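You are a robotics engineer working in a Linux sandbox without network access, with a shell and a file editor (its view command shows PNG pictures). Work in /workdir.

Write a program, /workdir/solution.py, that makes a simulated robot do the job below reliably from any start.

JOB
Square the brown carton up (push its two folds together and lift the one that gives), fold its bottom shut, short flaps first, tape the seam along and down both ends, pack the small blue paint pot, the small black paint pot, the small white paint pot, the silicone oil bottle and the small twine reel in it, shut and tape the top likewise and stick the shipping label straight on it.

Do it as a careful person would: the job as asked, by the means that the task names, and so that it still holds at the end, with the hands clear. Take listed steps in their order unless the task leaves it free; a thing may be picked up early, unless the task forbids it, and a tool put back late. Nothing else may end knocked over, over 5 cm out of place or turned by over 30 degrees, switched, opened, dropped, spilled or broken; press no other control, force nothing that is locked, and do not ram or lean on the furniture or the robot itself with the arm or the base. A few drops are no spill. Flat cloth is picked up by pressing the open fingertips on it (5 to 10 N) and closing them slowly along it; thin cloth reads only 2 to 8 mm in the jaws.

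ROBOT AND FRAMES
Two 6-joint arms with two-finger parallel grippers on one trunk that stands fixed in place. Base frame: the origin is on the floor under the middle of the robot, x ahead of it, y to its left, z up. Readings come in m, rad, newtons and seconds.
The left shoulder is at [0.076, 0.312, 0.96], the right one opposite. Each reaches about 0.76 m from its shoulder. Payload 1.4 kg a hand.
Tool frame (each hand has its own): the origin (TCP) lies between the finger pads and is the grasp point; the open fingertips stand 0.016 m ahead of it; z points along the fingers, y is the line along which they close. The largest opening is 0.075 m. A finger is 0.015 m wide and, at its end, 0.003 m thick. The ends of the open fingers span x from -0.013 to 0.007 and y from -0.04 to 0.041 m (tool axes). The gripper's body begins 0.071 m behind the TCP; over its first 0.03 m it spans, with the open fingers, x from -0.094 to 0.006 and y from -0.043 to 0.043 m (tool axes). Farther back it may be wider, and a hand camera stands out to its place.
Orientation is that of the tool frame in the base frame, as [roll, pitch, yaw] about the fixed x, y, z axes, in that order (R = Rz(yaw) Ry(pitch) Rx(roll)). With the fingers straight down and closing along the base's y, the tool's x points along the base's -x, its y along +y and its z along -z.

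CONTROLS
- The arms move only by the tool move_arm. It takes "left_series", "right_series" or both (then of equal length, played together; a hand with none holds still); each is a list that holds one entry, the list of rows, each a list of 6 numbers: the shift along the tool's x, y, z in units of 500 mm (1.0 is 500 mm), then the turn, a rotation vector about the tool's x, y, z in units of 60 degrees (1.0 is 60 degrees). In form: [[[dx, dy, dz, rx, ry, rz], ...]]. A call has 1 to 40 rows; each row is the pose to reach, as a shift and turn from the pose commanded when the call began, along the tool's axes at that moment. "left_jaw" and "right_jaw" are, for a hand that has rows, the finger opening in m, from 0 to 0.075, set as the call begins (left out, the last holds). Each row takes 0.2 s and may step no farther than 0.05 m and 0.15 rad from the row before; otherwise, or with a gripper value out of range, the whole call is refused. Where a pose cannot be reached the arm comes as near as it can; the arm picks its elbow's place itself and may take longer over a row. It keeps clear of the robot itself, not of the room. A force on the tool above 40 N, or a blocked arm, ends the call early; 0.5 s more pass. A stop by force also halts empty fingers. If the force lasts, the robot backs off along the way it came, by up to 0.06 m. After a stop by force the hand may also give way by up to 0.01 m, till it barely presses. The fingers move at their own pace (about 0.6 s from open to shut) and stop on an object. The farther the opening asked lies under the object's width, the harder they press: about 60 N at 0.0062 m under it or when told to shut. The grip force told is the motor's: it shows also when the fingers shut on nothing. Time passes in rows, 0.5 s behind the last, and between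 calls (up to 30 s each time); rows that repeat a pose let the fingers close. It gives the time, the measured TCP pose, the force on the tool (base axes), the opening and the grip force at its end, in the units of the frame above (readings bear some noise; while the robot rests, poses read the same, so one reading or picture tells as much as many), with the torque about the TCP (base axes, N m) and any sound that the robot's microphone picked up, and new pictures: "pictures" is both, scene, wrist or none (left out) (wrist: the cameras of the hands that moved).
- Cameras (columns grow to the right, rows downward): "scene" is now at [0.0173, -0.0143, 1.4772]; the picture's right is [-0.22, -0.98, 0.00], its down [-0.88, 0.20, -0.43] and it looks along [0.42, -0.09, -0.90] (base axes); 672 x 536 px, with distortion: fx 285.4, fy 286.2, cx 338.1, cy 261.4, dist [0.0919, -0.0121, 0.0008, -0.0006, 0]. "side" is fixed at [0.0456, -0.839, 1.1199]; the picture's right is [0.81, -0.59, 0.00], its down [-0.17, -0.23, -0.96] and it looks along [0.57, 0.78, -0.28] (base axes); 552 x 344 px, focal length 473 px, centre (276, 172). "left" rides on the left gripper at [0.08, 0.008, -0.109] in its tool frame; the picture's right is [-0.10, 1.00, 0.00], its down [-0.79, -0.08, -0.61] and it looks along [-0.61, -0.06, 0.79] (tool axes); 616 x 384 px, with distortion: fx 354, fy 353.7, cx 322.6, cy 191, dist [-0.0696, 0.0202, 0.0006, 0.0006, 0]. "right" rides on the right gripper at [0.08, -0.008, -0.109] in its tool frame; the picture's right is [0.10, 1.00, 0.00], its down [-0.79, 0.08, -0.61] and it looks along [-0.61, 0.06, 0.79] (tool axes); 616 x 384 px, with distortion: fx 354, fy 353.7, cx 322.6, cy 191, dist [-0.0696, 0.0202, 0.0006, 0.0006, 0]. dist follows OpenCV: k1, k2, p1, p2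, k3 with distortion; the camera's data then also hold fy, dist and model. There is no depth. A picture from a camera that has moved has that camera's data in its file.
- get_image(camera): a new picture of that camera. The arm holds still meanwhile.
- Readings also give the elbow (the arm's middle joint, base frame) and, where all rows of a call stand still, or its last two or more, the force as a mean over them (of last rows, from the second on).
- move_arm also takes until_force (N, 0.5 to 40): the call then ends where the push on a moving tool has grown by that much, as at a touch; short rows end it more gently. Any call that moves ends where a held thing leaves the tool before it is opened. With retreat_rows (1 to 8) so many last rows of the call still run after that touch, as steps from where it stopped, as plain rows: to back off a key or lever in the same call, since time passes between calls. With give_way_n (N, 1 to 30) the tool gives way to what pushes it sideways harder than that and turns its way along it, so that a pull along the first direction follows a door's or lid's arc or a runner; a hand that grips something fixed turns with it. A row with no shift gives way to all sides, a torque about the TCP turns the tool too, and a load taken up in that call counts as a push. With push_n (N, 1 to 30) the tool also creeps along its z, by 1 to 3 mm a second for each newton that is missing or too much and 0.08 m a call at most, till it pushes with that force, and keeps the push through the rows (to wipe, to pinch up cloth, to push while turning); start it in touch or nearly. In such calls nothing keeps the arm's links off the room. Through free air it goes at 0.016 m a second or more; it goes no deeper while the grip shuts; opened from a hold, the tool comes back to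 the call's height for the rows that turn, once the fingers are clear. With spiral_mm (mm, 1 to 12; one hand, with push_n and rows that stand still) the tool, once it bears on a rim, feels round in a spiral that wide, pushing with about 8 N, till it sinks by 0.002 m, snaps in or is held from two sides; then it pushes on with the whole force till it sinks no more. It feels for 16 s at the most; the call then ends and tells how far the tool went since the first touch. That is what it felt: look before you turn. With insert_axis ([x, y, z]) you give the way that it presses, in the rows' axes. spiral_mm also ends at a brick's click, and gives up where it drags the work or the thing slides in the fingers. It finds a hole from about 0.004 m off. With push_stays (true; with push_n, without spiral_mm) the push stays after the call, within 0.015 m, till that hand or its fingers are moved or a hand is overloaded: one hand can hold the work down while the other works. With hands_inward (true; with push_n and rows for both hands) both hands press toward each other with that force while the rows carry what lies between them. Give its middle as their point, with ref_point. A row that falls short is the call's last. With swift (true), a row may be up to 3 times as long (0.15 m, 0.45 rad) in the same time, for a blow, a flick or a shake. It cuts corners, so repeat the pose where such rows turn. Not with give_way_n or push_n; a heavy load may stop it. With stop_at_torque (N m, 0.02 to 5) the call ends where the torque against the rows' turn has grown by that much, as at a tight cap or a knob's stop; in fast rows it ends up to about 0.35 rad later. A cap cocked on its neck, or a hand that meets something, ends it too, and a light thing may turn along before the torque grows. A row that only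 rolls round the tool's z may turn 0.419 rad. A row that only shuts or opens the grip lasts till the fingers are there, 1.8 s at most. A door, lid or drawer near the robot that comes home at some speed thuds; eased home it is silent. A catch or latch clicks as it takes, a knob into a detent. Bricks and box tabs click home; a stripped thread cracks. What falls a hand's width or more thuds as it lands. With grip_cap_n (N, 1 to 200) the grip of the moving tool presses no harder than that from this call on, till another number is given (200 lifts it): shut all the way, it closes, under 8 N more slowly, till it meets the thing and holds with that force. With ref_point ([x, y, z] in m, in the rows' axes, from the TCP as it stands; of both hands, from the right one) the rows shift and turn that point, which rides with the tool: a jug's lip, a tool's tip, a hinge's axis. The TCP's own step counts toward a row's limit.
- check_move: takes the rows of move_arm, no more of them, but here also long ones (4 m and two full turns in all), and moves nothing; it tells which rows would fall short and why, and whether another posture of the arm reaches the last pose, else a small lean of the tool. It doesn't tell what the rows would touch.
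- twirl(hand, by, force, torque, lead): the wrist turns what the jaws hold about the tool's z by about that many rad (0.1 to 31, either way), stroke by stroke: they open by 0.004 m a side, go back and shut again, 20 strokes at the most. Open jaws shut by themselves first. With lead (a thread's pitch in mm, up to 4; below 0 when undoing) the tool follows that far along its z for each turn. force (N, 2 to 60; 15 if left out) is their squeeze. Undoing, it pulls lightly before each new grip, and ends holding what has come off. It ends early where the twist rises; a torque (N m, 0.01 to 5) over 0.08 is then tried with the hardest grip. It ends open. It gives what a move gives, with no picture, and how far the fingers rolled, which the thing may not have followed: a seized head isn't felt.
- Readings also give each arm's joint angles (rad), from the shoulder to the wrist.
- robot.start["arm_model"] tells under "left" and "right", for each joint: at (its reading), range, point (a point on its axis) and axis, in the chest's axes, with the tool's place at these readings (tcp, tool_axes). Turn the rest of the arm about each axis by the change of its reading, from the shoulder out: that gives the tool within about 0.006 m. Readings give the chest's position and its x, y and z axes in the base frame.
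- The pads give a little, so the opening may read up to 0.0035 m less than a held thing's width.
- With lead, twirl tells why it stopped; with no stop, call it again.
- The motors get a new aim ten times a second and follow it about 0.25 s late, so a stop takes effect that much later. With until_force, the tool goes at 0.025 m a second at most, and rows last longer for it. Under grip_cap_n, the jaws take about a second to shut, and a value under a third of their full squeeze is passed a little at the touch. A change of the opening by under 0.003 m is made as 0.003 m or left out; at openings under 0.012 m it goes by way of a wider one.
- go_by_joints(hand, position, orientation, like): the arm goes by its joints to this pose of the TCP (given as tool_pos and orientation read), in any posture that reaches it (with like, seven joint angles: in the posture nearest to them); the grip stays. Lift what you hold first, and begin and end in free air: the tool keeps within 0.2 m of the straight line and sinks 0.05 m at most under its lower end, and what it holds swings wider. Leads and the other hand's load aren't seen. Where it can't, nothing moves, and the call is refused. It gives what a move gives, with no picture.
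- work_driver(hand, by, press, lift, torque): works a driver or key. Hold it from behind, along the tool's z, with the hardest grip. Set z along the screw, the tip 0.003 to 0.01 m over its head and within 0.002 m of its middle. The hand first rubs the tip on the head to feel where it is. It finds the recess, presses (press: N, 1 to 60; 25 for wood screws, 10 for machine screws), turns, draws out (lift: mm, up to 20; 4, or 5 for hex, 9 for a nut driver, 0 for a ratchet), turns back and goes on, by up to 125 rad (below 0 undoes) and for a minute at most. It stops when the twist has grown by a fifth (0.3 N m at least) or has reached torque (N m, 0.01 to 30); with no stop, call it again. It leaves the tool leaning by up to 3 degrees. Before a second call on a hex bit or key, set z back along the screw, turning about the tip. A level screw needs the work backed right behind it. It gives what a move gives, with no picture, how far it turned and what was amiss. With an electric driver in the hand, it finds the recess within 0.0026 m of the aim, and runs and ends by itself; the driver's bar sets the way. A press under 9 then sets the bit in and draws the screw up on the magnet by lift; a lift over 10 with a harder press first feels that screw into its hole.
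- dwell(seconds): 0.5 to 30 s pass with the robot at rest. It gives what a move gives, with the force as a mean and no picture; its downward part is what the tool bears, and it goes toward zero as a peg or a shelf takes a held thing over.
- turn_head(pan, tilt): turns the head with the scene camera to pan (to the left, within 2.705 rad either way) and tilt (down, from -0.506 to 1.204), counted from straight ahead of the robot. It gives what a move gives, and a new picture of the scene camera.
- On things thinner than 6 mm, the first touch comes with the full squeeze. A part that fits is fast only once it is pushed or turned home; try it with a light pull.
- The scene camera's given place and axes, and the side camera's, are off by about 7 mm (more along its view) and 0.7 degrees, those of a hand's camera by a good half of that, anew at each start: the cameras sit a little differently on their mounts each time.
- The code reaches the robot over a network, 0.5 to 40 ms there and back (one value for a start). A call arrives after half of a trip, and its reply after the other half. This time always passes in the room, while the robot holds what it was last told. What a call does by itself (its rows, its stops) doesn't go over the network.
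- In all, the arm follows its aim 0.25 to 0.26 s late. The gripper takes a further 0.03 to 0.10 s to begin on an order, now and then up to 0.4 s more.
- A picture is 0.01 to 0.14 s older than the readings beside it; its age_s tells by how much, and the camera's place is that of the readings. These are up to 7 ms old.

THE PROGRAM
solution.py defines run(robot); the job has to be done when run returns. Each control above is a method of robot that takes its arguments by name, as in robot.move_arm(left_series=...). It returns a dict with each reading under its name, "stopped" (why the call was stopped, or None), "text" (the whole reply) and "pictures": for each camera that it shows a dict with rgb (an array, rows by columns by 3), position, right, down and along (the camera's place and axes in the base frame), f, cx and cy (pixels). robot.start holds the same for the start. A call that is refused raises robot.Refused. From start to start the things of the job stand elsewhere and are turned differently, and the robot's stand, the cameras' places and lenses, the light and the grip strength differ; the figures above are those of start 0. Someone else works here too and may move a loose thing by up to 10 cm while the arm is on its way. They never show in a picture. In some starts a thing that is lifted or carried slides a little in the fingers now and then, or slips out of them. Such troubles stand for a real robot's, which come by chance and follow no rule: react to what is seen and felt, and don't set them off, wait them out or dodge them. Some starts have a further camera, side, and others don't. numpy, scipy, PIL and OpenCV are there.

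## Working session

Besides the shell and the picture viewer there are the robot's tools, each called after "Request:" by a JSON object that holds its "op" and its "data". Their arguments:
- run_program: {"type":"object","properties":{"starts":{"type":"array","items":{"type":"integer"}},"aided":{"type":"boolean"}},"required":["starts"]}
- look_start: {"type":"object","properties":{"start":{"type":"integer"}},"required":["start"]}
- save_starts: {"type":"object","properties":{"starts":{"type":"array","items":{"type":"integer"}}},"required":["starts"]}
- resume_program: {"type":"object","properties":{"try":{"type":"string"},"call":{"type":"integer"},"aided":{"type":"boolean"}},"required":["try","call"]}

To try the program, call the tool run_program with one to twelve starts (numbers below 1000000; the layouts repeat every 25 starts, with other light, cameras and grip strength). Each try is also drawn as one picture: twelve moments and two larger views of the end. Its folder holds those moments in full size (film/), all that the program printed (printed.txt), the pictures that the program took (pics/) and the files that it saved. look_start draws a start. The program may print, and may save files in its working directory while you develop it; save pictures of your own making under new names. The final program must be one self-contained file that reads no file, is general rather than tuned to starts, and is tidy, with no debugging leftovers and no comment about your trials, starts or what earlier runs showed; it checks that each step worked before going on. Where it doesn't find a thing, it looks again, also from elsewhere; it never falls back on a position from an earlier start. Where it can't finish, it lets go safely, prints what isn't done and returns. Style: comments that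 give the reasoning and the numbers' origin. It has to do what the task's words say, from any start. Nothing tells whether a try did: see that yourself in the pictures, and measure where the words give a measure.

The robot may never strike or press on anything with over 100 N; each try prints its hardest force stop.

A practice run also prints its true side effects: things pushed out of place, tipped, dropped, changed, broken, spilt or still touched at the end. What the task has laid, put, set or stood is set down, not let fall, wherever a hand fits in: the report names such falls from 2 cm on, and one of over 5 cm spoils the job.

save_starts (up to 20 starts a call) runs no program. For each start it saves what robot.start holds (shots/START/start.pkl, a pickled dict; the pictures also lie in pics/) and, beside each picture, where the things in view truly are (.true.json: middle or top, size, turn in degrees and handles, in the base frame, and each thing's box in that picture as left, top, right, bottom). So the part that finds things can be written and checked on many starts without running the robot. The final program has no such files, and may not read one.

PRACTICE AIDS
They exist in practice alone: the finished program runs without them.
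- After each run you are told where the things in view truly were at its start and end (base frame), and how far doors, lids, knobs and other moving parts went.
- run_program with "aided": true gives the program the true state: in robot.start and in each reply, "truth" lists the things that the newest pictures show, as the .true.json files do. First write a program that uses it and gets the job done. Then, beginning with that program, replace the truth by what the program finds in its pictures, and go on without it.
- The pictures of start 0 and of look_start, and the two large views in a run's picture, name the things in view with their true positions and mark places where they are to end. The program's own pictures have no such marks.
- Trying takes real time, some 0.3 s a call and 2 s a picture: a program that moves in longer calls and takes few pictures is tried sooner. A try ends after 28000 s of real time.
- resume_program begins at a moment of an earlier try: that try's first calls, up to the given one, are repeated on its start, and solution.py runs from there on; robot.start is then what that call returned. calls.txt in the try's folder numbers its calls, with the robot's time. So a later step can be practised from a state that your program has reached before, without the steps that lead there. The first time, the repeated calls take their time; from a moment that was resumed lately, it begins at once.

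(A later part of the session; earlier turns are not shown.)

Request:
{"op": "run_program", "data": {"starts": [183,184,185,186,187,188,189,190,172,173], "aided": true}}

```text
start 183: the program crashed; ended at 81 s after 37 calls; force stops 0; side effects: none; picture: runs/144_start183/film.png
truly, at the start (base frame, m): brown carton middle [0.448, -0.087, 0.742], turned -90.0 degrees; small blue paint pot middle [0.452, 0.085, 0.776], turned 171.0 degrees; brown carton inside top [0.403, -0.087, 0.821], turned -90.0 degrees; small black paint pot middle [0.374, 0.086, 0.776], turned 179.0 degrees; small white paint pot middle [0.296, 0.087, 0.776], turned -173.0 degrees; silicone oil bottle middle [0.421, 0.165, 0.783], turned 179.0 degrees; small twine reel middle [0.331, 0.167, 0.772], turned -1.0 degrees; shipping label middle [0.569, 0.162, 0.815], turned -105.0 degrees; brown carton front bottom flap middle [0.357, -0.087, 0.742], turned to 0.0 degrees (shut 90.0, open 0.0); brown carton left bottom flap middle [0.361, -0.059, 0.748], turned to 0.0 degrees (shut 90.0, open 0.0); brown carton back bottom flap middle [0.357, -0.242, 0.751], turned to 0.0 degrees (shut 90.0, open 0.0); brown carton left wall middle [0.448, -0.059, 0.748], turned to 2.0 degrees (shut 90.0, open 0.0); brown carton right bottom flap middle [0.361, -0.269, 0.744], turned to -0.0 degrees (shut 90.0, open 0.0); brown carton back wall middle [0.447, -0.242, 0.751], turned to 178.0 degrees (shut 90.0, open 0.0); brown carton right wall middle [0.447, -0.269, 0.744], turned to 2.0 degrees (shut 90.0, open 0.0); brown carton left top flap middle [0.534, -0.059, 0.748], turned to 0.0 degrees (shut 90.0, open 0.0)
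truly, at the end (base frame, m): brown carton middle [0.448, -0.087, 0.742], turned -90.0 degrees; small blue paint pot middle [0.452, 0.085, 0.776], turned 171.0 degrees; brown carton inside top [0.403, -0.087, 0.821], turned -90.0 degrees; small black paint pot middle [0.374, 0.086, 0.776], turned 179.0 degrees; small white paint pot middle [0.296, 0.087, 0.776], turned -173.0 degrees; silicone oil bottle middle [0.421, 0.165, 0.783], turned 179.0 degrees; small twine reel middle [0.331, 0.167, 0.772], turned -1.0 degrees; shipping label middle [0.569, 0.162, 0.815], turned -105.0 degrees
truly, parts that move: brown carton front bottom flap turns from 90 (shut) to 0 (open) degrees: 0 at the start, 0 to 0 on the way, 0 at the end; brown carton left bottom flap turns from 90 (shut) to 0 (open) degrees: 0 at the start, 0 to 0 on the way, 0 at the end; brown carton back bottom flap turns from 90 (shut) to 0 (open) degrees: 0 at the start, 0 to 0 on the way, 0 at the end; brown carton left wall turns from 90 (shut) to 0 (open) degrees: 2 at the start, 2 to 2 on the way, 2 at the end; brown carton right bottom flap turns from 90 (shut) to 0 (open) degrees: -0 at the start, -0 to -0 on the way, -0 at the end; brown carton back wall turns from 90 (shut) to 0 (open) degrees: 178 at the start, 178 to 178 on the way, 178 at the end; brown carton right wall turns from 90 (shut) to 0 (open) degrees: 2 at the start, 2 to 2 on the way, 2 at the end; brown carton left top flap turns from 90 (shut) to 0 (open) degrees: 0 at the start, 0 to 0 on the way, 0 at the end
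Traceback (most recent call last):
  File "solution.py", line 2992, in run
    if i: save_ck(j)
          ~~~~~~~^^^
  File "solution.py", line 2964, in save_ck
    pickle.dump(dict(t=D.t,n=D.n,i=D.i,name=D.name,tool=list(j.right.reading[:3,3])+list(j.left.reading[:3,3]),state=[pack_(o.__dict__) for o in parts_(j)]),open(f'ck{D.n:04d}.pkl','wb'))
    ~~~~~~~~~~~^^^^^^^^^^^^^^^^^^^^^^^^^^^^^^^^^^^^^^^^^^^^^^^^^^^^^^^^^^^^^^^^^^^^^^^^^^^^^^^^^^^^^^^^^^^^^^^^^^^^^^^^^^^^^^^^^^^^^^^^^^^^^^^^^^^^^^^^^^^^^^^^^^^^^^^^^^^^^^^^^^^^^^^^^^^^
_pickle.PicklingError: Can't pickle <class '<run_path>.Job'>: import of module '<run_path>' failed

start 184: the program ran to its end; ended at 624 s after 254 calls; force stops 0; side effects: none; picture: runs/144_start184/film.png
truly, at the start (base frame, m): brown carton middle [0.49, -0.248, 0.742], turned -97.0 degrees; small blue paint pot middle [0.492, 0.117, 0.776], turned -97.0 degrees; brown carton inside top [0.446, -0.242, 0.821], turned -97.0 degrees; small black paint pot middle [0.493, 0.039, 0.776], turned -89.0 degrees; small white paint pot middle [0.495, -0.039, 0.776], turned -81.0 degrees; silicone oil bottle middle [0.412, 0.083, 0.783], turned -89.0 degrees; small twine reel middle [0.414, -0.007, 0.772], turned 91.0 degrees; shipping label middle [0.604, -0.026, 0.815], turned -94.0 degrees; brown carton left bottom flap middle [0.408, -0.209, 0.748], turned to 0.0 degrees (shut 90.0, open 0.0); brown carton front bottom flap middle [0.401, -0.236, 0.742], turned to 0.0 degrees (shut 90.0, open 0.0); brown carton left wall middle [0.494, -0.22, 0.748], turned to 2.0 degrees (shut 90.0, open 0.0); brown carton back bottom flap middle [0.381, -0.389, 0.751], turned to 0.0 degrees (shut 90.0, open 0.0); brown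 carton right bottom flap middle [0.381, -0.417, 0.744], turned to -0.0 degrees (shut 90.0, open 0.0); brown carton back wall middle [0.47, -0.401, 0.751], turned to 178.0 degrees (shut 90.0, open 0.0); brown carton left top flap middle [0.579, -0.231, 0.748], turned to 0.0 degrees (shut 90.0, open 0.0); brown carton right wall middle [0.467, -0.429, 0.744], turned to 2.0 degrees (shut 90.0, open 0.0)
truly, at the end (base frame, m): brown carton middle [0.49, -0.248, 0.742], turned -97.0 degrees; small blue paint pot middle [0.492, 0.117, 0.776], turned -97.0 degrees; brown carton inside top [0.446, -0.242, 0.821], turned -97.0 degrees; small black paint pot middle [0.493, 0.039, 0.776], turned -89.0 degrees; small white paint pot middle [0.495, -0.039, 0.776], turned -81.0 degrees; silicone oil bottle middle [0.412, 0.083, 0.783], turned -89.0 degrees; small twine reel middle [0.414, -0.007, 0.772], turned 91.0 degrees; shipping label middle [0.604, -0.026, 0.815], turned -94.0 degrees
truly, parts that move: brown carton left bottom flap turns from 90 (shut) to 0 (open) degrees: 0 at the start, 0 to 0 on the way, 0 at the end; brown carton front bottom flap turns from 90 (shut) to 0 (open) degrees: 0 at the start, 0 to 0 on the way, 0 at the end; brown carton left wall turns from 90 (shut) to 0 (open) degrees: 2 at the start, 2 to 2 on the way, 2 at the end; brown carton back bottom flap turns from 90 (shut) to 0 (open) degrees: 0 at the start, 0 to 0 on the way, 0 at the end; brown carton right bottom flap turns from 90 (shut) to 0 (open) degrees: -0 at the start, -0 to -0 on the way, -0 at the end; brown carton back wall turns from 90 (shut) to 0 (open) degrees: 178 at the start, 178 to 178 on the way, 178 at the end; brown carton left top flap turns from 90 (shut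) to 0 (open) degrees: 0 at the start, 0 to 0 on the way, 0 at the end; brown carton right wall turns from 90 (shut) to 0 (open) degrees: 2 at the start, 2 to 2 on the way, 2 at the end

start 185: the program crashed; ended at 87 s after 37 calls; force stops 0; side effects: none; picture: runs/144_start185/film.png
truly, at the start (base frame, m): brown carton middle [0.441, -0.098, 0.742], turned -95.0 degrees; small blue paint pot middle [0.412, 0.273, 0.776], turned -98.0 degrees; brown carton inside top [0.397, -0.095, 0.821], turned -95.0 degrees; small black paint pot middle [0.412, 0.195, 0.776], turned -90.0 degrees; small white paint pot middle [0.412, 0.117, 0.776], turned -82.0 degrees; silicone oil bottle middle [0.332, 0.24, 0.783], turned -90.0 degrees; small twine reel middle [0.332, 0.15, 0.772], turned 90.0 degrees; shipping label middle [0.539, 0.19, 0.815], turned -90.0 degrees; brown carton left bottom flap middle [0.358, -0.064, 0.748], turned to 0.0 degrees (shut 90.0, open 0.0); brown carton front bottom flap middle [0.351, -0.091, 0.742], turned to 0.0 degrees (shut 90.0, open 0.0); order board middle [0.37, 0.195, 0.743], turned -90.0 degrees; brown carton left wall middle [0.444, -0.071, 0.748], turned to 2.0 degrees (shut 90.0, open 0.0); brown carton back bottom flap middle [0.339, -0.245, 0.751], turned to 0.0 degrees (shut 90.0, open 0.0); brown carton right bottom flap middle [0.34, -0.273, 0.744], turned to -0.0 degrees (shut 90.0, open 0.0); brown carton back wall middle [0.429, -0.253, 0.751], turned to 178.0 degrees (shut 90.0, open 0.0); brown carton left top flap middle [0.529, -0.078, 0.748], turned to 0.0 degrees (shut 90.0, open 0.0)
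truly, at the end (base frame, m): small blue paint pot middle [0.412, 0.273, 0.776], turned -98.0 degrees; brown carton inside top [0.397, -0.095, 0.821], turned -95.0 degrees; small black paint pot middle [0.412, 0.195, 0.776], turned -90.0 degrees; small white paint pot middle [0.412, 0.117, 0.776], turned -82.0 degrees; silicone oil bottle middle [0.332, 0.24, 0.783], turned -90.0 degrees; small twine reel middle [0.332, 0.15, 0.772], turned 90.0 degrees; shipping label middle [0.539, 0.19, 0.815], turned -90.0 degrees
truly, parts that move: brown carton left bottom flap turns from 90 (shut) to 0 (open) degrees: 0 at the start, 0 to 0 on the way, 0 at the end; brown carton front bottom flap turns from 90 (shut) to 0 (open) degrees: 0 at the start, 0 to 0 on the way, 0 at the end; brown carton left wall turns from 90 (shut) to 0 (open) degrees: 2 at the start, 2 to 2 on the way, 2 at the end; brown carton back bottom flap turns from 90 (shut) to 0 (open) degrees: 0 at the start, 0 to 0 on the way, 0 at the end; brown carton right bottom flap turns from 90 (shut) to 0 (open) degrees: -0 at the start, -0 to -0 on the way, -0 at the end; brown carton back wall turns from 90 (shut) to 0 (open) degrees: 178 at the start, 178 to 178 on the way, 178 at the end; brown carton left top flap turns from 90 (shut) to 0 (open) degrees: 0 at the start, 0 to 0 on the way, 0 at the end; brown carton right wall turns from 90 (shut) to 0 (open) degrees: 2 at the start, 2 to 2 on the way, 2 at the end
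Traceback (most recent call last):
  File "solution.py", line 2992, in run
    if i: save_ck(j)
          ~~~~~~~^^^
  File "solution.py", line 2964, in save_ck
    pickle.dump(dict(t=D.t,n=D.n,i=D.i,name=D.name,tool=list(j.right.reading[:3,3])+list(j.left.reading[:3,3]),state=[pack_(o.__dict__) for o in parts_(j)]),open(f'ck{D.n:04d}.pkl','wb'))
    ~~~~~~~~~~~^^^^^^^^^^^^^^^^^^^^^^^^^^^^^^^^^^^^^^^^^^^^^^^^^^^^^^^^^^^^^^^^^^^^^^^^^^^^^^^^^^^^^^^^^^^^^^^^^^^^^^^^^^^^^^^^^^^^^^^^^^^^^^^^^^^^^^^^^^^^^^^^^^^^^^^^^^^^^^^^^^^^^^^^^^^^
_pickle.PicklingError: Can't pickle <class '<run_path>.Job'>: import of module '<run_path>' failed

start 186: the program crashed; ended at 91 s after 37 calls; force stops 0; side effects: none; picture: runs/144_start186/film.png
truly, at the start (base frame, m): brown carton middle [0.435, -0.218, 0.742], turned -90.0 degrees; small blue paint pot middle [0.353, 0.063, 0.776], turned -8.0 degrees; brown carton inside top [0.391, -0.218, 0.821], turned -90.0 degrees; small black paint pot middle [0.431, 0.063, 0.776], turned 0.0 degrees; small white paint pot middle [0.509, 0.063, 0.776], turned 8.0 degrees; silicone oil bottle middle [0.386, -0.017, 0.783], turned 0.0 degrees; small twine reel middle [0.476, -0.017, 0.772], turned -180.0 degrees; shipping label middle [0.606, 0.056, 0.815], turned -96.0 degrees; brown carton left bottom flap middle [0.349, -0.191, 0.748], turned to 0.0 degrees (shut 90.0, open 0.0); brown carton front bottom flap middle [0.345, -0.218, 0.742], turned to 0.0 degrees (shut 90.0, open 0.0); brown carton back bottom flap middle [0.346, -0.373, 0.751], turned to 0.0 degrees (shut 90.0, open 0.0); brown carton left wall middle [0.435, -0.19, 0.748], turned to 2.0 degrees (shut 90.0, open 0.0); brown carton back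 wall middle [0.436, -0.373, 0.751], turned to 178.0 degrees (shut 90.0, open 0.0); brown carton left top flap middle [0.521, -0.19, 0.748], turned to 0.0 degrees (shut 90.0, open 0.0); brown carton front top flap middle [0.525, -0.217, 0.742], turned to 0.0 degrees (shut 90.0, open 0.0); brown carton back top flap middle [0.526, -0.372, 0.751], turned to 0.0 degrees (shut 90.0, open 0.0)
truly, at the end (base frame, m): brown carton middle [0.435, -0.218, 0.742], turned -90.0 degrees; small blue paint pot middle [0.353, 0.063, 0.776], turned -8.0 degrees; brown carton inside top [0.391, -0.218, 0.821], turned -90.0 degrees; small black paint pot middle [0.431, 0.063, 0.776], turned 0.0 degrees; small white paint pot middle [0.509, 0.063, 0.776], turned 8.0 degrees; silicone oil bottle middle [0.386, -0.017, 0.783], turned 0.0 degrees; small twine reel middle [0.476, -0.017, 0.772], turned -180.0 degrees; shipping label middle [0.606, 0.056, 0.815], turned -96.0 degrees
truly, parts that move: brown carton left bottom flap turns from 90 (shut) to 0 (open) degrees: 0 at the start, 0 to 0 on the way, 0 at the end; brown carton front bottom flap turns from 90 (shut) to 0 (open) degrees: 0 at the start, 0 to 0 on the way, 0 at the end; brown carton back bottom flap turns from 90 (shut) to 0 (open) degrees: 0 at the start, 0 to 0 on the way, 0 at the end; brown carton left wall turns from 90 (shut) to 0 (open) degrees: 2 at the start, 2 to 2 on the way, 2 at the end; brown carton back wall turns from 90 (shut) to 0 (open) degrees: 178 at the start, 178 to 178 on the way, 178 at the end; brown carton left top flap turns from 90 (shut) to 0 (open) degrees: 0 at the start, 0 to 0 on the way, 0 at the end; brown carton front top flap turns from 90 (shut) to 0 (open) degrees: 0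 at the start, 0 to 0 on the way, 0 at the end; brown carton back top flap turns from 90 (shut) to 0 (open) degrees: 0 at the start, 0 to 0 on the way, 0 at the end
Traceback (most recent call last):
  File "solution.py", line 2992, in run
    if i: save_ck(j)
          ~~~~~~~^^^
  File "solution.py", line 2964, in save_ck
    pickle.dump(dict(t=D.t,n=D.n,i=D.i,name=D.name,tool=list(j.right.reading[:3,3])+list(j.left.reading[:3,3]),state=[pack_(o.__dict__) for o in parts_(j)]),open(f'ck{D.n:04d}.pkl','wb'))
    ~~~~~~~~~~~^^^^^^^^^^^^^^^^^^^^^^^^^^^^^^^^^^^^^^^^^^^^^^^^^^^^^^^^^^^^^^^^^^^^^^^^^^^^^^^^^^^^^^^^^^^^^^^^^^^^^^^^^^^^^^^^^^^^^^^^^^^^^^^^^^^^^^^^^^^^^^^^^^^^^^^^^^^^^^^^^^^^^^^^^^^^
_pickle.PicklingError: Can't pickle <class '<run_path>.Job'>: import of module '<run_path>' failed

start 187: the program crashed; ended at 84 s after 37 calls; force stops 0; side effects: none; picture: runs/144_start187/film.png
truly, at the start (base frame, m): brown carton middle [0.477, -0.166, 0.742], turned -103.0 degrees; small blue paint pot middle [0.506, 0.022, 0.776], turned 170.0 degrees; brown carton inside top [0.434, -0.156, 0.821], turned -103.0 degrees; small black paint pot middle [0.428, 0.025, 0.776], turned 178.0 degrees; small white paint pot middle [0.351, 0.028, 0.776], turned -174.0 degrees; silicone oil bottle middle [0.476, 0.104, 0.783], turned 178.0 degrees; small twine reel middle [0.386, 0.107, 0.772], turned -2.0 degrees; shipping label middle [0.612, 0.152, 0.815], turned -108.0 degrees; brown carton front bottom flap middle [0.389, -0.146, 0.742], turned to 0.0 degrees (shut 90.0, open 0.0); brown carton left bottom flap middle [0.399, -0.12, 0.748], turned to 0.0 degrees (shut 90.0, open 0.0); brown carton back bottom flap middle [0.356, -0.297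, 0.751], turned to 0.0 degrees (shut 90.0, open 0.0); brown carton right bottom flap middle [0.354, -0.325, 0.744], turned to -0.0 degrees (shut 90.0, open 0.0); brown carton left wall middle [0.483, -0.139, 0.748], turned to 2.0 degrees (shut 90.0, open 0.0); brown carton back wall middle [0.444, -0.317, 0.751], turned to 178.0 degrees (shut 90.0, open 0.0); brown carton right wall middle [0.438, -0.344, 0.744], turned to 2.0 degrees (shut 90.0, open 0.0); order board middle [0.43, 0.067, 0.743], turned 178.0 degrees
truly, at the end (base frame, m): brown carton middle [0.477, -0.166, 0.742], turned -103.0 degrees; small blue paint pot middle [0.506, 0.022, 0.776], turned 170.0 degrees; brown carton inside top [0.434, -0.156, 0.821], turned -103.0 degrees; small black paint pot middle [0.428, 0.025, 0.776], turned 178.0 degrees; small white paint pot middle [0.351, 0.028, 0.776], turned -174.0 degrees; silicone oil bottle middle [0.476, 0.104, 0.783], turned 178.0 degrees; small twine reel middle [0.386, 0.107, 0.772], turned -2.0 degrees; shipping label middle [0.612, 0.152, 0.815], turned -108.0 degrees
truly, parts that move: brown carton front bottom flap turns from 90 (shut) to 0 (open) degrees: 0 at the start, 0 to 0 on the way, 0 at the end; brown carton left bottom flap turns from 90 (shut) to 0 (open) degrees: 0 at the start, 0 to 0 on the way, 0 at the end; brown carton back bottom flap turns from 90 (shut) to 0 (open) degrees: 0 at the start, 0 to 0 on the way, 0 at the end; brown carton right bottom flap turns from 90 (shut) to 0 (open) degrees: -0 at the start, -0 to -0 on the way, -0 at the end; brown carton left wall turns from 90 (shut) to 0 (open) degrees: 2 at the start, 2 to 2 on the way, 2 at the end; brown carton back wall turns from 90 (shut) to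 0 (open) degrees: 178 at the start, 178 to 178 on the way, 178 at the end; brown carton right wall turns from 90 (shut) to 0 (open) degrees: 2 at the start, 2 to 2 on the way, 2 at the end; brown carton left top flap turns from 90 (shut) to 0 (open) degrees: 0 at the start, 0 to 0 on the way, 0 at the end
Traceback (most recent call last):
  File "solution.py", line 2992, in run
    if i: save_ck(j)
          ~~~~~~~^^^
  File "solution.py", line 2964, in save_ck
    pickle.dump(dict(t=D.t,n=D.n,i=D.i,name=D.name,tool=list(j.right.reading[:3,3])+list(j.left.reading[:3,3]),state=[pack_(o.__dict__) for o in parts_(j)]),open(f'ck{D.n:04d}.pkl','wb'))
    ~~~~~~~~~~~^^^^^^^^^^^^^^^^^^^^^^^^^^^^^^^^^^^^^^^^^^^^^^^^^^^^^^^^^^^^^^^^^^^^^^^^^^^^^^^^^^^^^^^^^^^^^^^^^^^^^^^^^^^^^^^^^^^^^^^^^^^^^^^^^^^^^^^^^^^^^^^^^^^^^^^^^^^^^^^^^^^^^^^^^^^^
_pickle.PicklingError: Can't pickle <class '<run_path>.Job'>: import of module '<run_path>' failed

start 188: the program crashed; ended at 93 s after 37 calls; force stops 0; side effects: none; picture: runs/144_start188/film.png
truly, at the start (base frame, m): brown carton middle [0.408, -0.153, 0.742], turned -74.0 degrees; small blue paint pot middle [0.433, 0.242, 0.776], turned -91.0 degrees; brown carton inside top [0.365, -0.165, 0.821], turned -74.0 degrees; small black paint pot middle [0.443, 0.165, 0.776], turned -83.0 degrees; small white paint pot middle [0.453, 0.087, 0.776], turned -75.0 degrees; silicone oil bottle middle [0.358, 0.199, 0.783], turned -83.0 degrees; small twine reel middle [0.37, 0.11, 0.772], turned 97.0 degrees; shipping label middle [0.566, 0.128, 0.815], turned -100.0 degrees; brown carton left bottom flap middle [0.318, -0.15, 0.748], turned to 0.0 degrees (shut 90.0, open 0.0); brown carton left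 wall middle [0.401, -0.126, 0.748], turned to 2.0 degrees (shut 90.0, open 0.0); brown carton front bottom flap middle [0.322, -0.177, 0.742], turned to 0.0 degrees (shut 90.0, open 0.0); brown carton left top flap middle [0.484, -0.103, 0.748], turned to 0.0 degrees (shut 90.0, open 0.0); brown carton front top flap middle [0.495, -0.128, 0.742], turned to 0.0 degrees (shut 90.0, open 0.0); brown carton back bottom flap middle [0.364, -0.326, 0.751], turned to 0.0 degrees (shut 90.0, open 0.0); brown carton back wall middle [0.451, -0.302, 0.751], turned to 178.0 degrees (shut 90.0, open 0.0); brown carton right bottom flap middle [0.375, -0.352, 0.744], turned to -0.0 degrees (shut 90.0, open 0.0)
truly, at the end (base frame, m): brown carton middle [0.408, -0.153, 0.742], turned -74.0 degrees; small blue paint pot middle [0.433, 0.242, 0.776], turned -91.0 degrees; brown carton inside top [0.365, -0.165, 0.821], turned -74.0 degrees; small black paint pot middle [0.443, 0.165, 0.776], turned -83.0 degrees; small white paint pot middle [0.453, 0.087, 0.776], turned -75.0 degrees; silicone oil bottle middle [0.358, 0.199, 0.783], turned -83.0 degrees; small twine reel middle [0.37, 0.11, 0.772], turned 97.0 degrees; shipping label middle [0.566, 0.128, 0.815], turned -100.0 degrees
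truly, parts that move: brown carton left bottom flap turns from 90 (shut) to 0 (open) degrees: 0 at the start, 0 to 0 on the way, 0 at the end; brown carton left wall turns from 90 (shut) to 0 (open) degrees: 2 at the start, 2 to 2 on the way, 2 at the end; brown carton front bottom flap turns from 90 (shut) to 0 (open) degrees: 0 at the start, 0 to 0 on the way, 0 at the end; brown carton left top flap turns from 90 (shut) to 0 (open) degrees: 0 at the start, 0 to 0 on the way, 0 at the end; brown carton front top flap turns from 90 (shut) to 0 (open) degrees: 0 at the start, 0 to 0 on the way, 0 at the end; brown carton back bottom flap turns from 90 (shut) to 0 (open) degrees: 0 at the start, 0 to 0 on the way, 0 at the end; brown carton back wall turns from 90 (shut) to 0 (open) degrees: 178 at the start, 178 to 178 on the way, 178 at the end; brown carton right bottom flap turns from 90 (shut) to 0 (open) degrees: -0 at the start, -0 to -0 on the way, -0 at the end
Traceback (most recent call last):
  File "solution.py", line 2992, in run
    if i: save_ck(j)
          ~~~~~~~^^^
  File "solution.py", line 2964, in save_ck
    pickle.dump(dict(t=D.t,n=D.n,i=D.i,name=D.name,tool=list(j.right.reading[:3,3])+list(j.left.reading[:3,3]),state=[pack_(o.__dict__) for o in parts_(j)]),open(f'ck{D.n:04d}.pkl','wb'))
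    ~~~~~~~~~~~^^^^^^^^^^^^^^^^^^^^^^^^^^^^^^^^^^^^^^^^^^^^^^^^^^^^^^^^^^^^^^^^^^^^^^^^^^^^^^^^^^^^^^^^^^^^^^^^^^^^^^^^^^^^^^^^^^^^^^^^^^^^^^^^^^^^^^^^^^^^^^^^^^^^^^^^^^^^^^^^^^^^^^^^^^^^
_pickle.PicklingError: Can't pickle <class '<run_path>.Job'>: import of module '<run_path>' failed

start 189: the program crashed; ended at 98 s after 37 calls; force stops 0; side effects: none; picture: runs/144_start189/film.png
truly, at the start (base frame, m): brown carton middle [0.512, -0.195, 0.742], turned -65.0 degrees; small blue paint pot middle [0.477, 0.077, 0.776], turned 102.0 degrees; brown carton inside top [0.471, -0.213, 0.821], turned -65.0 degrees; small black paint pot middle [0.451, 0.15, 0.776], turned 110.0 degrees; small white paint pot middle [0.424, 0.224, 0.776], turned 118.0 degrees; silicone oil bottle middle [0.541, 0.135, 0.783], turned 110.0 degrees; small twine reel middle [0.511, 0.22, 0.772], turned -70.0 degrees; shipping label middle [0.673, 0.076, 0.815], turned -106.0 degrees; brown carton left bottom flap middle [0.422, -0.206, 0.748], turned to 0.0 degrees (shut 90.0, open 0.0); brown carton front bottom flap middle [0.43, -0.232, 0.742], turned to 0.0 degrees (shut 90.0, open 0.0); brown carton left wall middle [0.5, -0.169, 0.748], turned to 2.0 degrees (shut 90.0, open 0.0); brown carton left top flap middle [0.578, -0.133, 0.748], turned to 0.0 degrees (shut 90.0, open 0.0); brown carton back bottom flap middle [0.495, -0.373, 0.751], turned to 0.0 degrees (shut 90.0, open 0.0); brown carton front top flap middle [0.593, -0.157, 0.742], turned to 0.0 degrees (shut 90.0, open 0.0); brown carton right bottom flap middle [0.51, -0.396, 0.744], turned to -0.0 degrees (shut 90.0, open 0.0); brown carton back wall middle [0.576, -0.335, 0.751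], turned to 178.0 degrees (shut 90.0, open 0.0)
truly, at the end (base frame, m): brown carton middle [0.512, -0.195, 0.742], turned -65.0 degrees; small blue paint pot middle [0.477, 0.077, 0.776], turned 102.0 degrees; brown carton inside top [0.471, -0.213, 0.821], turned -65.0 degrees; small black paint pot middle [0.451, 0.15, 0.776], turned 110.0 degrees; small white paint pot middle [0.424, 0.224, 0.776], turned 118.0 degrees; silicone oil bottle middle [0.541, 0.135, 0.783], turned 110.0 degrees; small twine reel middle [0.511, 0.22, 0.772], turned -70.0 degrees; shipping label middle [0.673, 0.076, 0.815], turned -106.0 degrees
truly, parts that move: brown carton left bottom flap turns from 90 (shut) to 0 (open) degrees: 0 at the start, 0 to 0 on the way, 0 at the end; brown carton front bottom flap turns from 90 (shut) to 0 (open) degrees: 0 at the start, 0 to 0 on the way, 0 at the end; brown carton left wall turns from 90 (shut) to 0 (open) degrees: 2 at the start, 2 to 2 on the way, 2 at the end; brown carton left top flap turns from 90 (shut) to 0 (open) degrees: 0 at the start, 0 to 0 on the way, 0 at the end; brown carton back bottom flap turns from 90 (shut) to 0 (open) degrees: 0 at the start, 0 to 0 on the way, 0 at the end; brown carton front top flap turns from 90 (shut) to 0 (open) degrees: 0 at the start, 0 to 0 on the way, 0 at the end; brown carton right bottom flap turns from 90 (shut) to 0 (open) degrees: -0 at the start, -0 to -0 on the way, -0 at the end; brown carton back wall turns from 90 (shut) to 0 (open) degrees: 178 at the start, 178 to 178 on the way, 178 at the end
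Traceback (most recent call last):
  File "solution.py", line 2992, in run
    if i: save_ck(j)
          ~~~~~~~^^^
  File "solution.py", line 2964, in save_ck
    pickle.dump(dict(t=D.t,n=D.n,i=D.i,name=D.name,tool=list(j.right.reading[:3,3])+list(j.left.reading[:3,3]),state=[pack_(o.__dict__) for o in parts_(j)]),open(f'ck{D.n:04d}.pkl','wb'))
    ~~~~~~~~~~~^^^^^^^^^^^^^^^^^^^^^^^^^^^^^^^^^^^^^^^^^^^^^^^^^^^^^^^^^^^^^^^^^^^^^^^^^^^^^^^^^^^^^^^^^^^^^^^^^^^^^^^^^^^^^^^^^^^^^^^^^^^^^^^^^^^^^^^^^^^^^^^^^^^^^^^^^^^^^^^^^^^^^^^^^^^^
_pickle.PicklingError: Can't pickle <class '<run_path>.Job'>: import of module '<run_path>' failed

start 190: the program crashed; ended at 94 s after 37 calls; force stops 0; side effects: none; picture: runs/144_start190/film.png
truly, at the start (base frame, m): brown carton middle [0.475, -0.122, 0.742], turned -90.0 degrees; small blue paint pot middle [0.383, 0.095, 0.776], turned 95.0 degrees; brown carton inside top [0.43, -0.122, 0.821], turned -90.0 degrees; small black paint pot middle [0.366, 0.171, 0.776], turned 103.0 degrees; small white paint pot middle [0.349, 0.247, 0.776], turned 111.0 degrees; silicone oil bottle middle [0.454, 0.144, 0.783], turned 103.0 degrees; small twine reel middle [0.434, 0.232, 0.772], turned -77.0 degrees; shipping label middle [0.589, 0.14, 0.815], turned -90.0 degrees; brown carton left bottom flap middle [0.389, -0.094, 0.748], turned to 0.0 degrees (shut 90.0, open 0.0); brown carton front bottom flap middle [0.385, -0.122, 0.742], turned to 0.0 degrees (shut 90.0, open 0.0); order board middle [0.407, 0.18, 0.743], turned 103.0 degrees; brown carton left wall middle [0.475, -0.094, 0.748], turned to 2.0 degrees (shut 90.0, open 0.0); brown carton back bottom flap middle [0.385, -0.277, 0.751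], turned to 0.0 degrees (shut 90.0, open 0.0); brown carton right bottom flap middle [0.389, -0.305, 0.744], turned to -0.0 degrees (shut 90.0, open 0.0); brown carton back wall middle [0.475, -0.277, 0.751], turned to 178.0 degrees (shut 90.0, open 0.0); brown carton left top flap middle [0.561, -0.094, 0.748], turned to 0.0 degrees (shut 90.0, open 0.0)
truly, at the end (base frame, m): brown carton middle [0.475, -0.122, 0.742], turned -90.0 degrees; small blue paint pot middle [0.383, 0.095, 0.776], turned 95.0 degrees; brown carton inside top [0.43, -0.122, 0.821], turned -90.0 degrees; small black paint pot middle [0.366, 0.171, 0.776], turned 103.0 degrees; small white paint pot middle [0.349, 0.247, 0.776], turned 111.0 degrees; silicone oil bottle middle [0.454, 0.144, 0.783], turned 103.0 degrees; small twine reel middle [0.434, 0.232, 0.772], turned -77.0 degrees; shipping label middle [0.589, 0.14, 0.815], turned -90.0 degrees
truly, parts that move: brown carton left bottom flap turns from 90 (shut) to 0 (open) degrees: 0 at the start, 0 to 0 on the way, 0 at the end; brown carton front bottom flap turns from 90 (shut) to 0 (open) degrees: 0 at the start, 0 to 0 on the way, 0 at the end; brown carton left wall turns from 90 (shut) to 0 (open) degrees: 2 at the start, 2 to 2 on the way, 2 at the end; brown carton back bottom flap turns from 90 (shut) to 0 (open) degrees: 0 at the start, 0 to 0 on the way, 0 at the end; brown carton right bottom flap turns from 90 (shut) to 0 (open) degrees: -0 at the start, -0 to -0 on the way, -0 at the end; brown carton back wall turns from 90 (shut) to 0 (open) degrees: 178 at the start, 178 to 178 on the way, 178 at the end; brown carton left top flap turns from 90 (shut) to 0 (open) degrees: 0 at the start, 0 to 0 on the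 way, 0 at the end; brown carton front top flap turns from 90 (shut) to 0 (open) degrees: 0 at the start, 0 to 0 on the way, 0 at the end
Traceback (most recent call last):
  File "solution.py", line 2992, in run
    if i: save_ck(j)
          ~~~~~~~^^^
  File "solution.py", line 2964, in save_ck
    pickle.dump(dict(t=D.t,n=D.n,i=D.i,name=D.name,tool=list(j.right.reading[:3,3])+list(j.left.reading[:3,3]),state=[pack_(o.__dict__) for o in parts_(j)]),open(f'ck{D.n:04d}.pkl','wb'))
    ~~~~~~~~~~~^^^^^^^^^^^^^^^^^^^^^^^^^^^^^^^^^^^^^^^^^^^^^^^^^^^^^^^^^^^^^^^^^^^^^^^^^^^^^^^^^^^^^^^^^^^^^^^^^^^^^^^^^^^^^^^^^^^^^^^^^^^^^^^^^^^^^^^^^^^^^^^^^^^^^^^^^^^^^^^^^^^^^^^^^^^^
_pickle.PicklingError: Can't pickle <class '<run_path>.Job'>: import of module '<run_path>' failed

start 172: the program crashed; ended at 79 s after 37 calls; force stops 0; side effects: none; picture: runs/144_start172/film.png
truly, at the start (base frame, m): brown carton middle [0.506, -0.07, 0.742], turned -85.0 degrees; small blue paint pot middle [0.428, 0.089, 0.776], turned 81.0 degrees; brown carton inside top [0.462, -0.074, 0.821], turned -85.0 degrees; small black paint pot middle [0.429, 0.167, 0.776], turned 89.0 degrees; small white paint pot middle [0.43, 0.245, 0.776], turned 97.0 degrees; silicone oil bottle middle [0.508, 0.121, 0.783], turned 89.0 degrees; small twine reel middle [0.51, 0.211, 0.772], turned -91.0 degrees; shipping label middle [0.636, 0.149, 0.815], turned -94.0 degrees; order board middle [0.471, 0.167, 0.743], turned 89.0 degrees; brown carton left bottom flap middle [0.418, -0.05, 0.748], turned to 0.0 degrees (shut 90.0, open 0.0); brown carton front bottom flap middle [0.417, -0.078, 0.742], turned to 0.0 degrees (shut 90.0, open 0.0); brown carton left wall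 middle [0.504, -0.043, 0.748], turned to 2.0 degrees (shut 90.0, open 0.0); brown carton back bottom flap middle [0.43, -0.232, 0.751], turned to 0.0 degrees (shut 90.0, open 0.0); brown carton right bottom flap middle [0.436, -0.26, 0.744], turned to -0.0 degrees (shut 90.0, open 0.0); brown carton back wall middle [0.52, -0.225, 0.751], turned to 178.0 degrees (shut 90.0, open 0.0); label feeder middle [0.662, 0.148, 0.777], turned -94.0 degrees
truly, at the end (base frame, m): brown carton middle [0.506, -0.07, 0.742], turned -85.0 degrees; small blue paint pot middle [0.428, 0.089, 0.776], turned 81.0 degrees; brown carton inside top [0.462, -0.074, 0.821], turned -85.0 degrees; small black paint pot middle [0.429, 0.167, 0.776], turned 89.0 degrees; small white paint pot middle [0.43, 0.245, 0.776], turned 97.0 degrees; silicone oil bottle middle [0.508, 0.121, 0.783], turned 89.0 degrees; small twine reel middle [0.51, 0.211, 0.772], turned -91.0 degrees; shipping label middle [0.636, 0.149, 0.815], turned -94.0 degrees
truly, parts that move: brown carton left bottom flap turns from 90 (shut) to 0 (open) degrees: 0 at the start, 0 to 0 on the way, 0 at the end; brown carton front bottom flap turns from 90 (shut) to 0 (open) degrees: 0 at the start, 0 to 0 on the way, 0 at the end; brown carton left wall turns from 90 (shut) to 0 (open) degrees: 2 at the start, 2 to 2 on the way, 2 at the end; brown carton back bottom flap turns from 90 (shut) to 0 (open) degrees: 0 at the start, 0 to 0 on the way, 0 at the end; brown carton right bottom flap turns from 90 (shut) to 0 (open) degrees: -0 at the start, -0 to -0 on the way, -0 at the end; brown carton back wall turns from 90 (shut) to 0 (open) degrees: 178 at the start, 178 to 178 on the way, 178 at the end; brown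 carton left top flap turns from 90 (shut) to 0 (open) degrees: 0 at the start, 0 to 0 on the way, 0 at the end; brown carton front top flap turns from 90 (shut) to 0 (open) degrees: 0 at the start, 0 to 0 on the way, 0 at the end
Traceback (most recent call last):
  File "solution.py", line 2992, in run
    if i: save_ck(j)
          ~~~~~~~^^^
  File "solution.py", line 2964, in save_ck
    pickle.dump(dict(t=D.t,n=D.n,i=D.i,name=D.name,tool=list(j.right.reading[:3,3])+list(j.left.reading[:3,3]),state=[pack_(o.__dict__) for o in parts_(j)]),open(f'ck{D.n:04d}.pkl','wb'))
    ~~~~~~~~~~~^^^^^^^^^^^^^^^^^^^^^^^^^^^^^^^^^^^^^^^^^^^^^^^^^^^^^^^^^^^^^^^^^^^^^^^^^^^^^^^^^^^^^^^^^^^^^^^^^^^^^^^^^^^^^^^^^^^^^^^^^^^^^^^^^^^^^^^^^^^^^^^^^^^^^^^^^^^^^^^^^^^^^^^^^^^^
_pickle.PicklingError: Can't pickle <class '<run_path>.Job'>: import of module '<run_path>' failed

start 173: the program crashed; ended at 97 s after 37 calls; force stops 0; side effects: none; picture: runs/144_start173/film.png
truly, at the start (base frame, m): brown carton middle [0.525, -0.172, 0.742], turned -90.0 degrees; small blue paint pot middle [0.512, 0.173, 0.776], turned -98.0 degrees; brown carton inside top [0.48, -0.172, 0.821], turned -90.0 degrees; small black paint pot middle [0.512, 0.095, 0.776], turned -90.0 degrees; small white paint pot middle [0.512, 0.017, 0.776], turned -82.0 degrees; silicone oil bottle middle [0.432, 0.14, 0.783], turned -90.0 degrees; small twine reel middle [0.432, 0.05, 0.772], turned 90.0 degrees; shipping label middle [0.639, 0.09, 0.815], turned -90.0 degrees; brown carton left bottom flap middle [0.439, -0.144, 0.748], turned to 0.0 degrees (shut 90.0, open 0.0); brown carton front bottom flap middle [0.435, -0.172, 0.742], turned to 0.0 degrees (shut 90.0, open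 0.0); brown carton left wall middle [0.525, -0.144, 0.748], turned to 2.0 degrees (shut 90.0, open 0.0); brown carton back bottom flap middle [0.435, -0.327, 0.751], turned to 0.0 degrees (shut 90.0, open 0.0); brown carton right bottom flap middle [0.439, -0.354, 0.744], turned to -0.0 degrees (shut 90.0, open 0.0); brown carton back wall middle [0.525, -0.327, 0.751], turned to 178.0 degrees (shut 90.0, open 0.0); order board middle [0.47, 0.095, 0.743], turned -90.0 degrees; brown carton left top flap middle [0.611, -0.144, 0.748], turned to 0.0 degrees (shut 90.0, open 0.0)
truly, at the end (base frame, m): brown carton middle [0.525, -0.172, 0.742], turned -90.0 degrees; small blue paint pot middle [0.512, 0.173, 0.776], turned -98.0 degrees; brown carton inside top [0.48, -0.172, 0.821], turned -90.0 degrees; small black paint pot middle [0.512, 0.095, 0.776], turned -90.0 degrees; small white paint pot middle [0.512, 0.017, 0.776], turned -82.0 degrees; silicone oil bottle middle [0.432, 0.14, 0.783], turned -90.0 degrees; small twine reel middle [0.432, 0.05, 0.772], turned 90.0 degrees; shipping label middle [0.639, 0.09, 0.815], turned -90.0 degrees
truly, parts that move: brown carton left bottom flap turns from 90 (shut) to 0 (open) degrees: 0 at the start, 0 to 0 on the way, 0 at the end; brown carton front bottom flap turns from 90 (shut) to 0 (open) degrees: 0 at the start, 0 to 0 on the way, 0 at the end; brown carton left wall turns from 90 (shut) to 0 (open) degrees: 2 at the start, 2 to 2 on the way, 2 at the end; brown carton back bottom flap turns from 90 (shut) to 0 (open) degrees: 0 at the start, 0 to 0 on the way, 0 at the end; brown carton right bottom flap turns from 90 (shut) to 0 (open) degrees: -0 at the start, -0 to -0 on the way, -0 at the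 end; brown carton back wall turns from 90 (shut) to 0 (open) degrees: 178 at the start, 178 to 178 on the way, 178 at the end; brown carton left top flap turns from 90 (shut) to 0 (open) degrees: 0 at the start, 0 to 0 on the way, 0 at the end; brown carton front top flap turns from 90 (shut) to 0 (open) degrees: 0 at the start, 0 to 0 on the way, 0 at the end
Traceback (most recent call last):
  File "solution.py", line 2992, in run
    if i: save_ck(j)
          ~~~~~~~^^^
  File "solution.py", line 2964, in save_ck
    pickle.dump(dict(t=D.t,n=D.n,i=D.i,name=D.name,tool=list(j.right.reading[:3,3])+list(j.left.reading[:3,3]),state=[pack_(o.__dict__) for o in parts_(j)]),open(f'ck{D.n:04d}.pkl','wb'))
    ~~~~~~~~~~~^^^^^^^^^^^^^^^^^^^^^^^^^^^^^^^^^^^^^^^^^^^^^^^^^^^^^^^^^^^^^^^^^^^^^^^^^^^^^^^^^^^^^^^^^^^^^^^^^^^^^^^^^^^^^^^^^^^^^^^^^^^^^^^^^^^^^^^^^^^^^^^^^^^^^^^^^^^^^^^^^^^^^^^^^^^^
_pickle.PicklingError: Can't pickle <class '<run_path>.Job'>: import of module '<run_path>' failed
```

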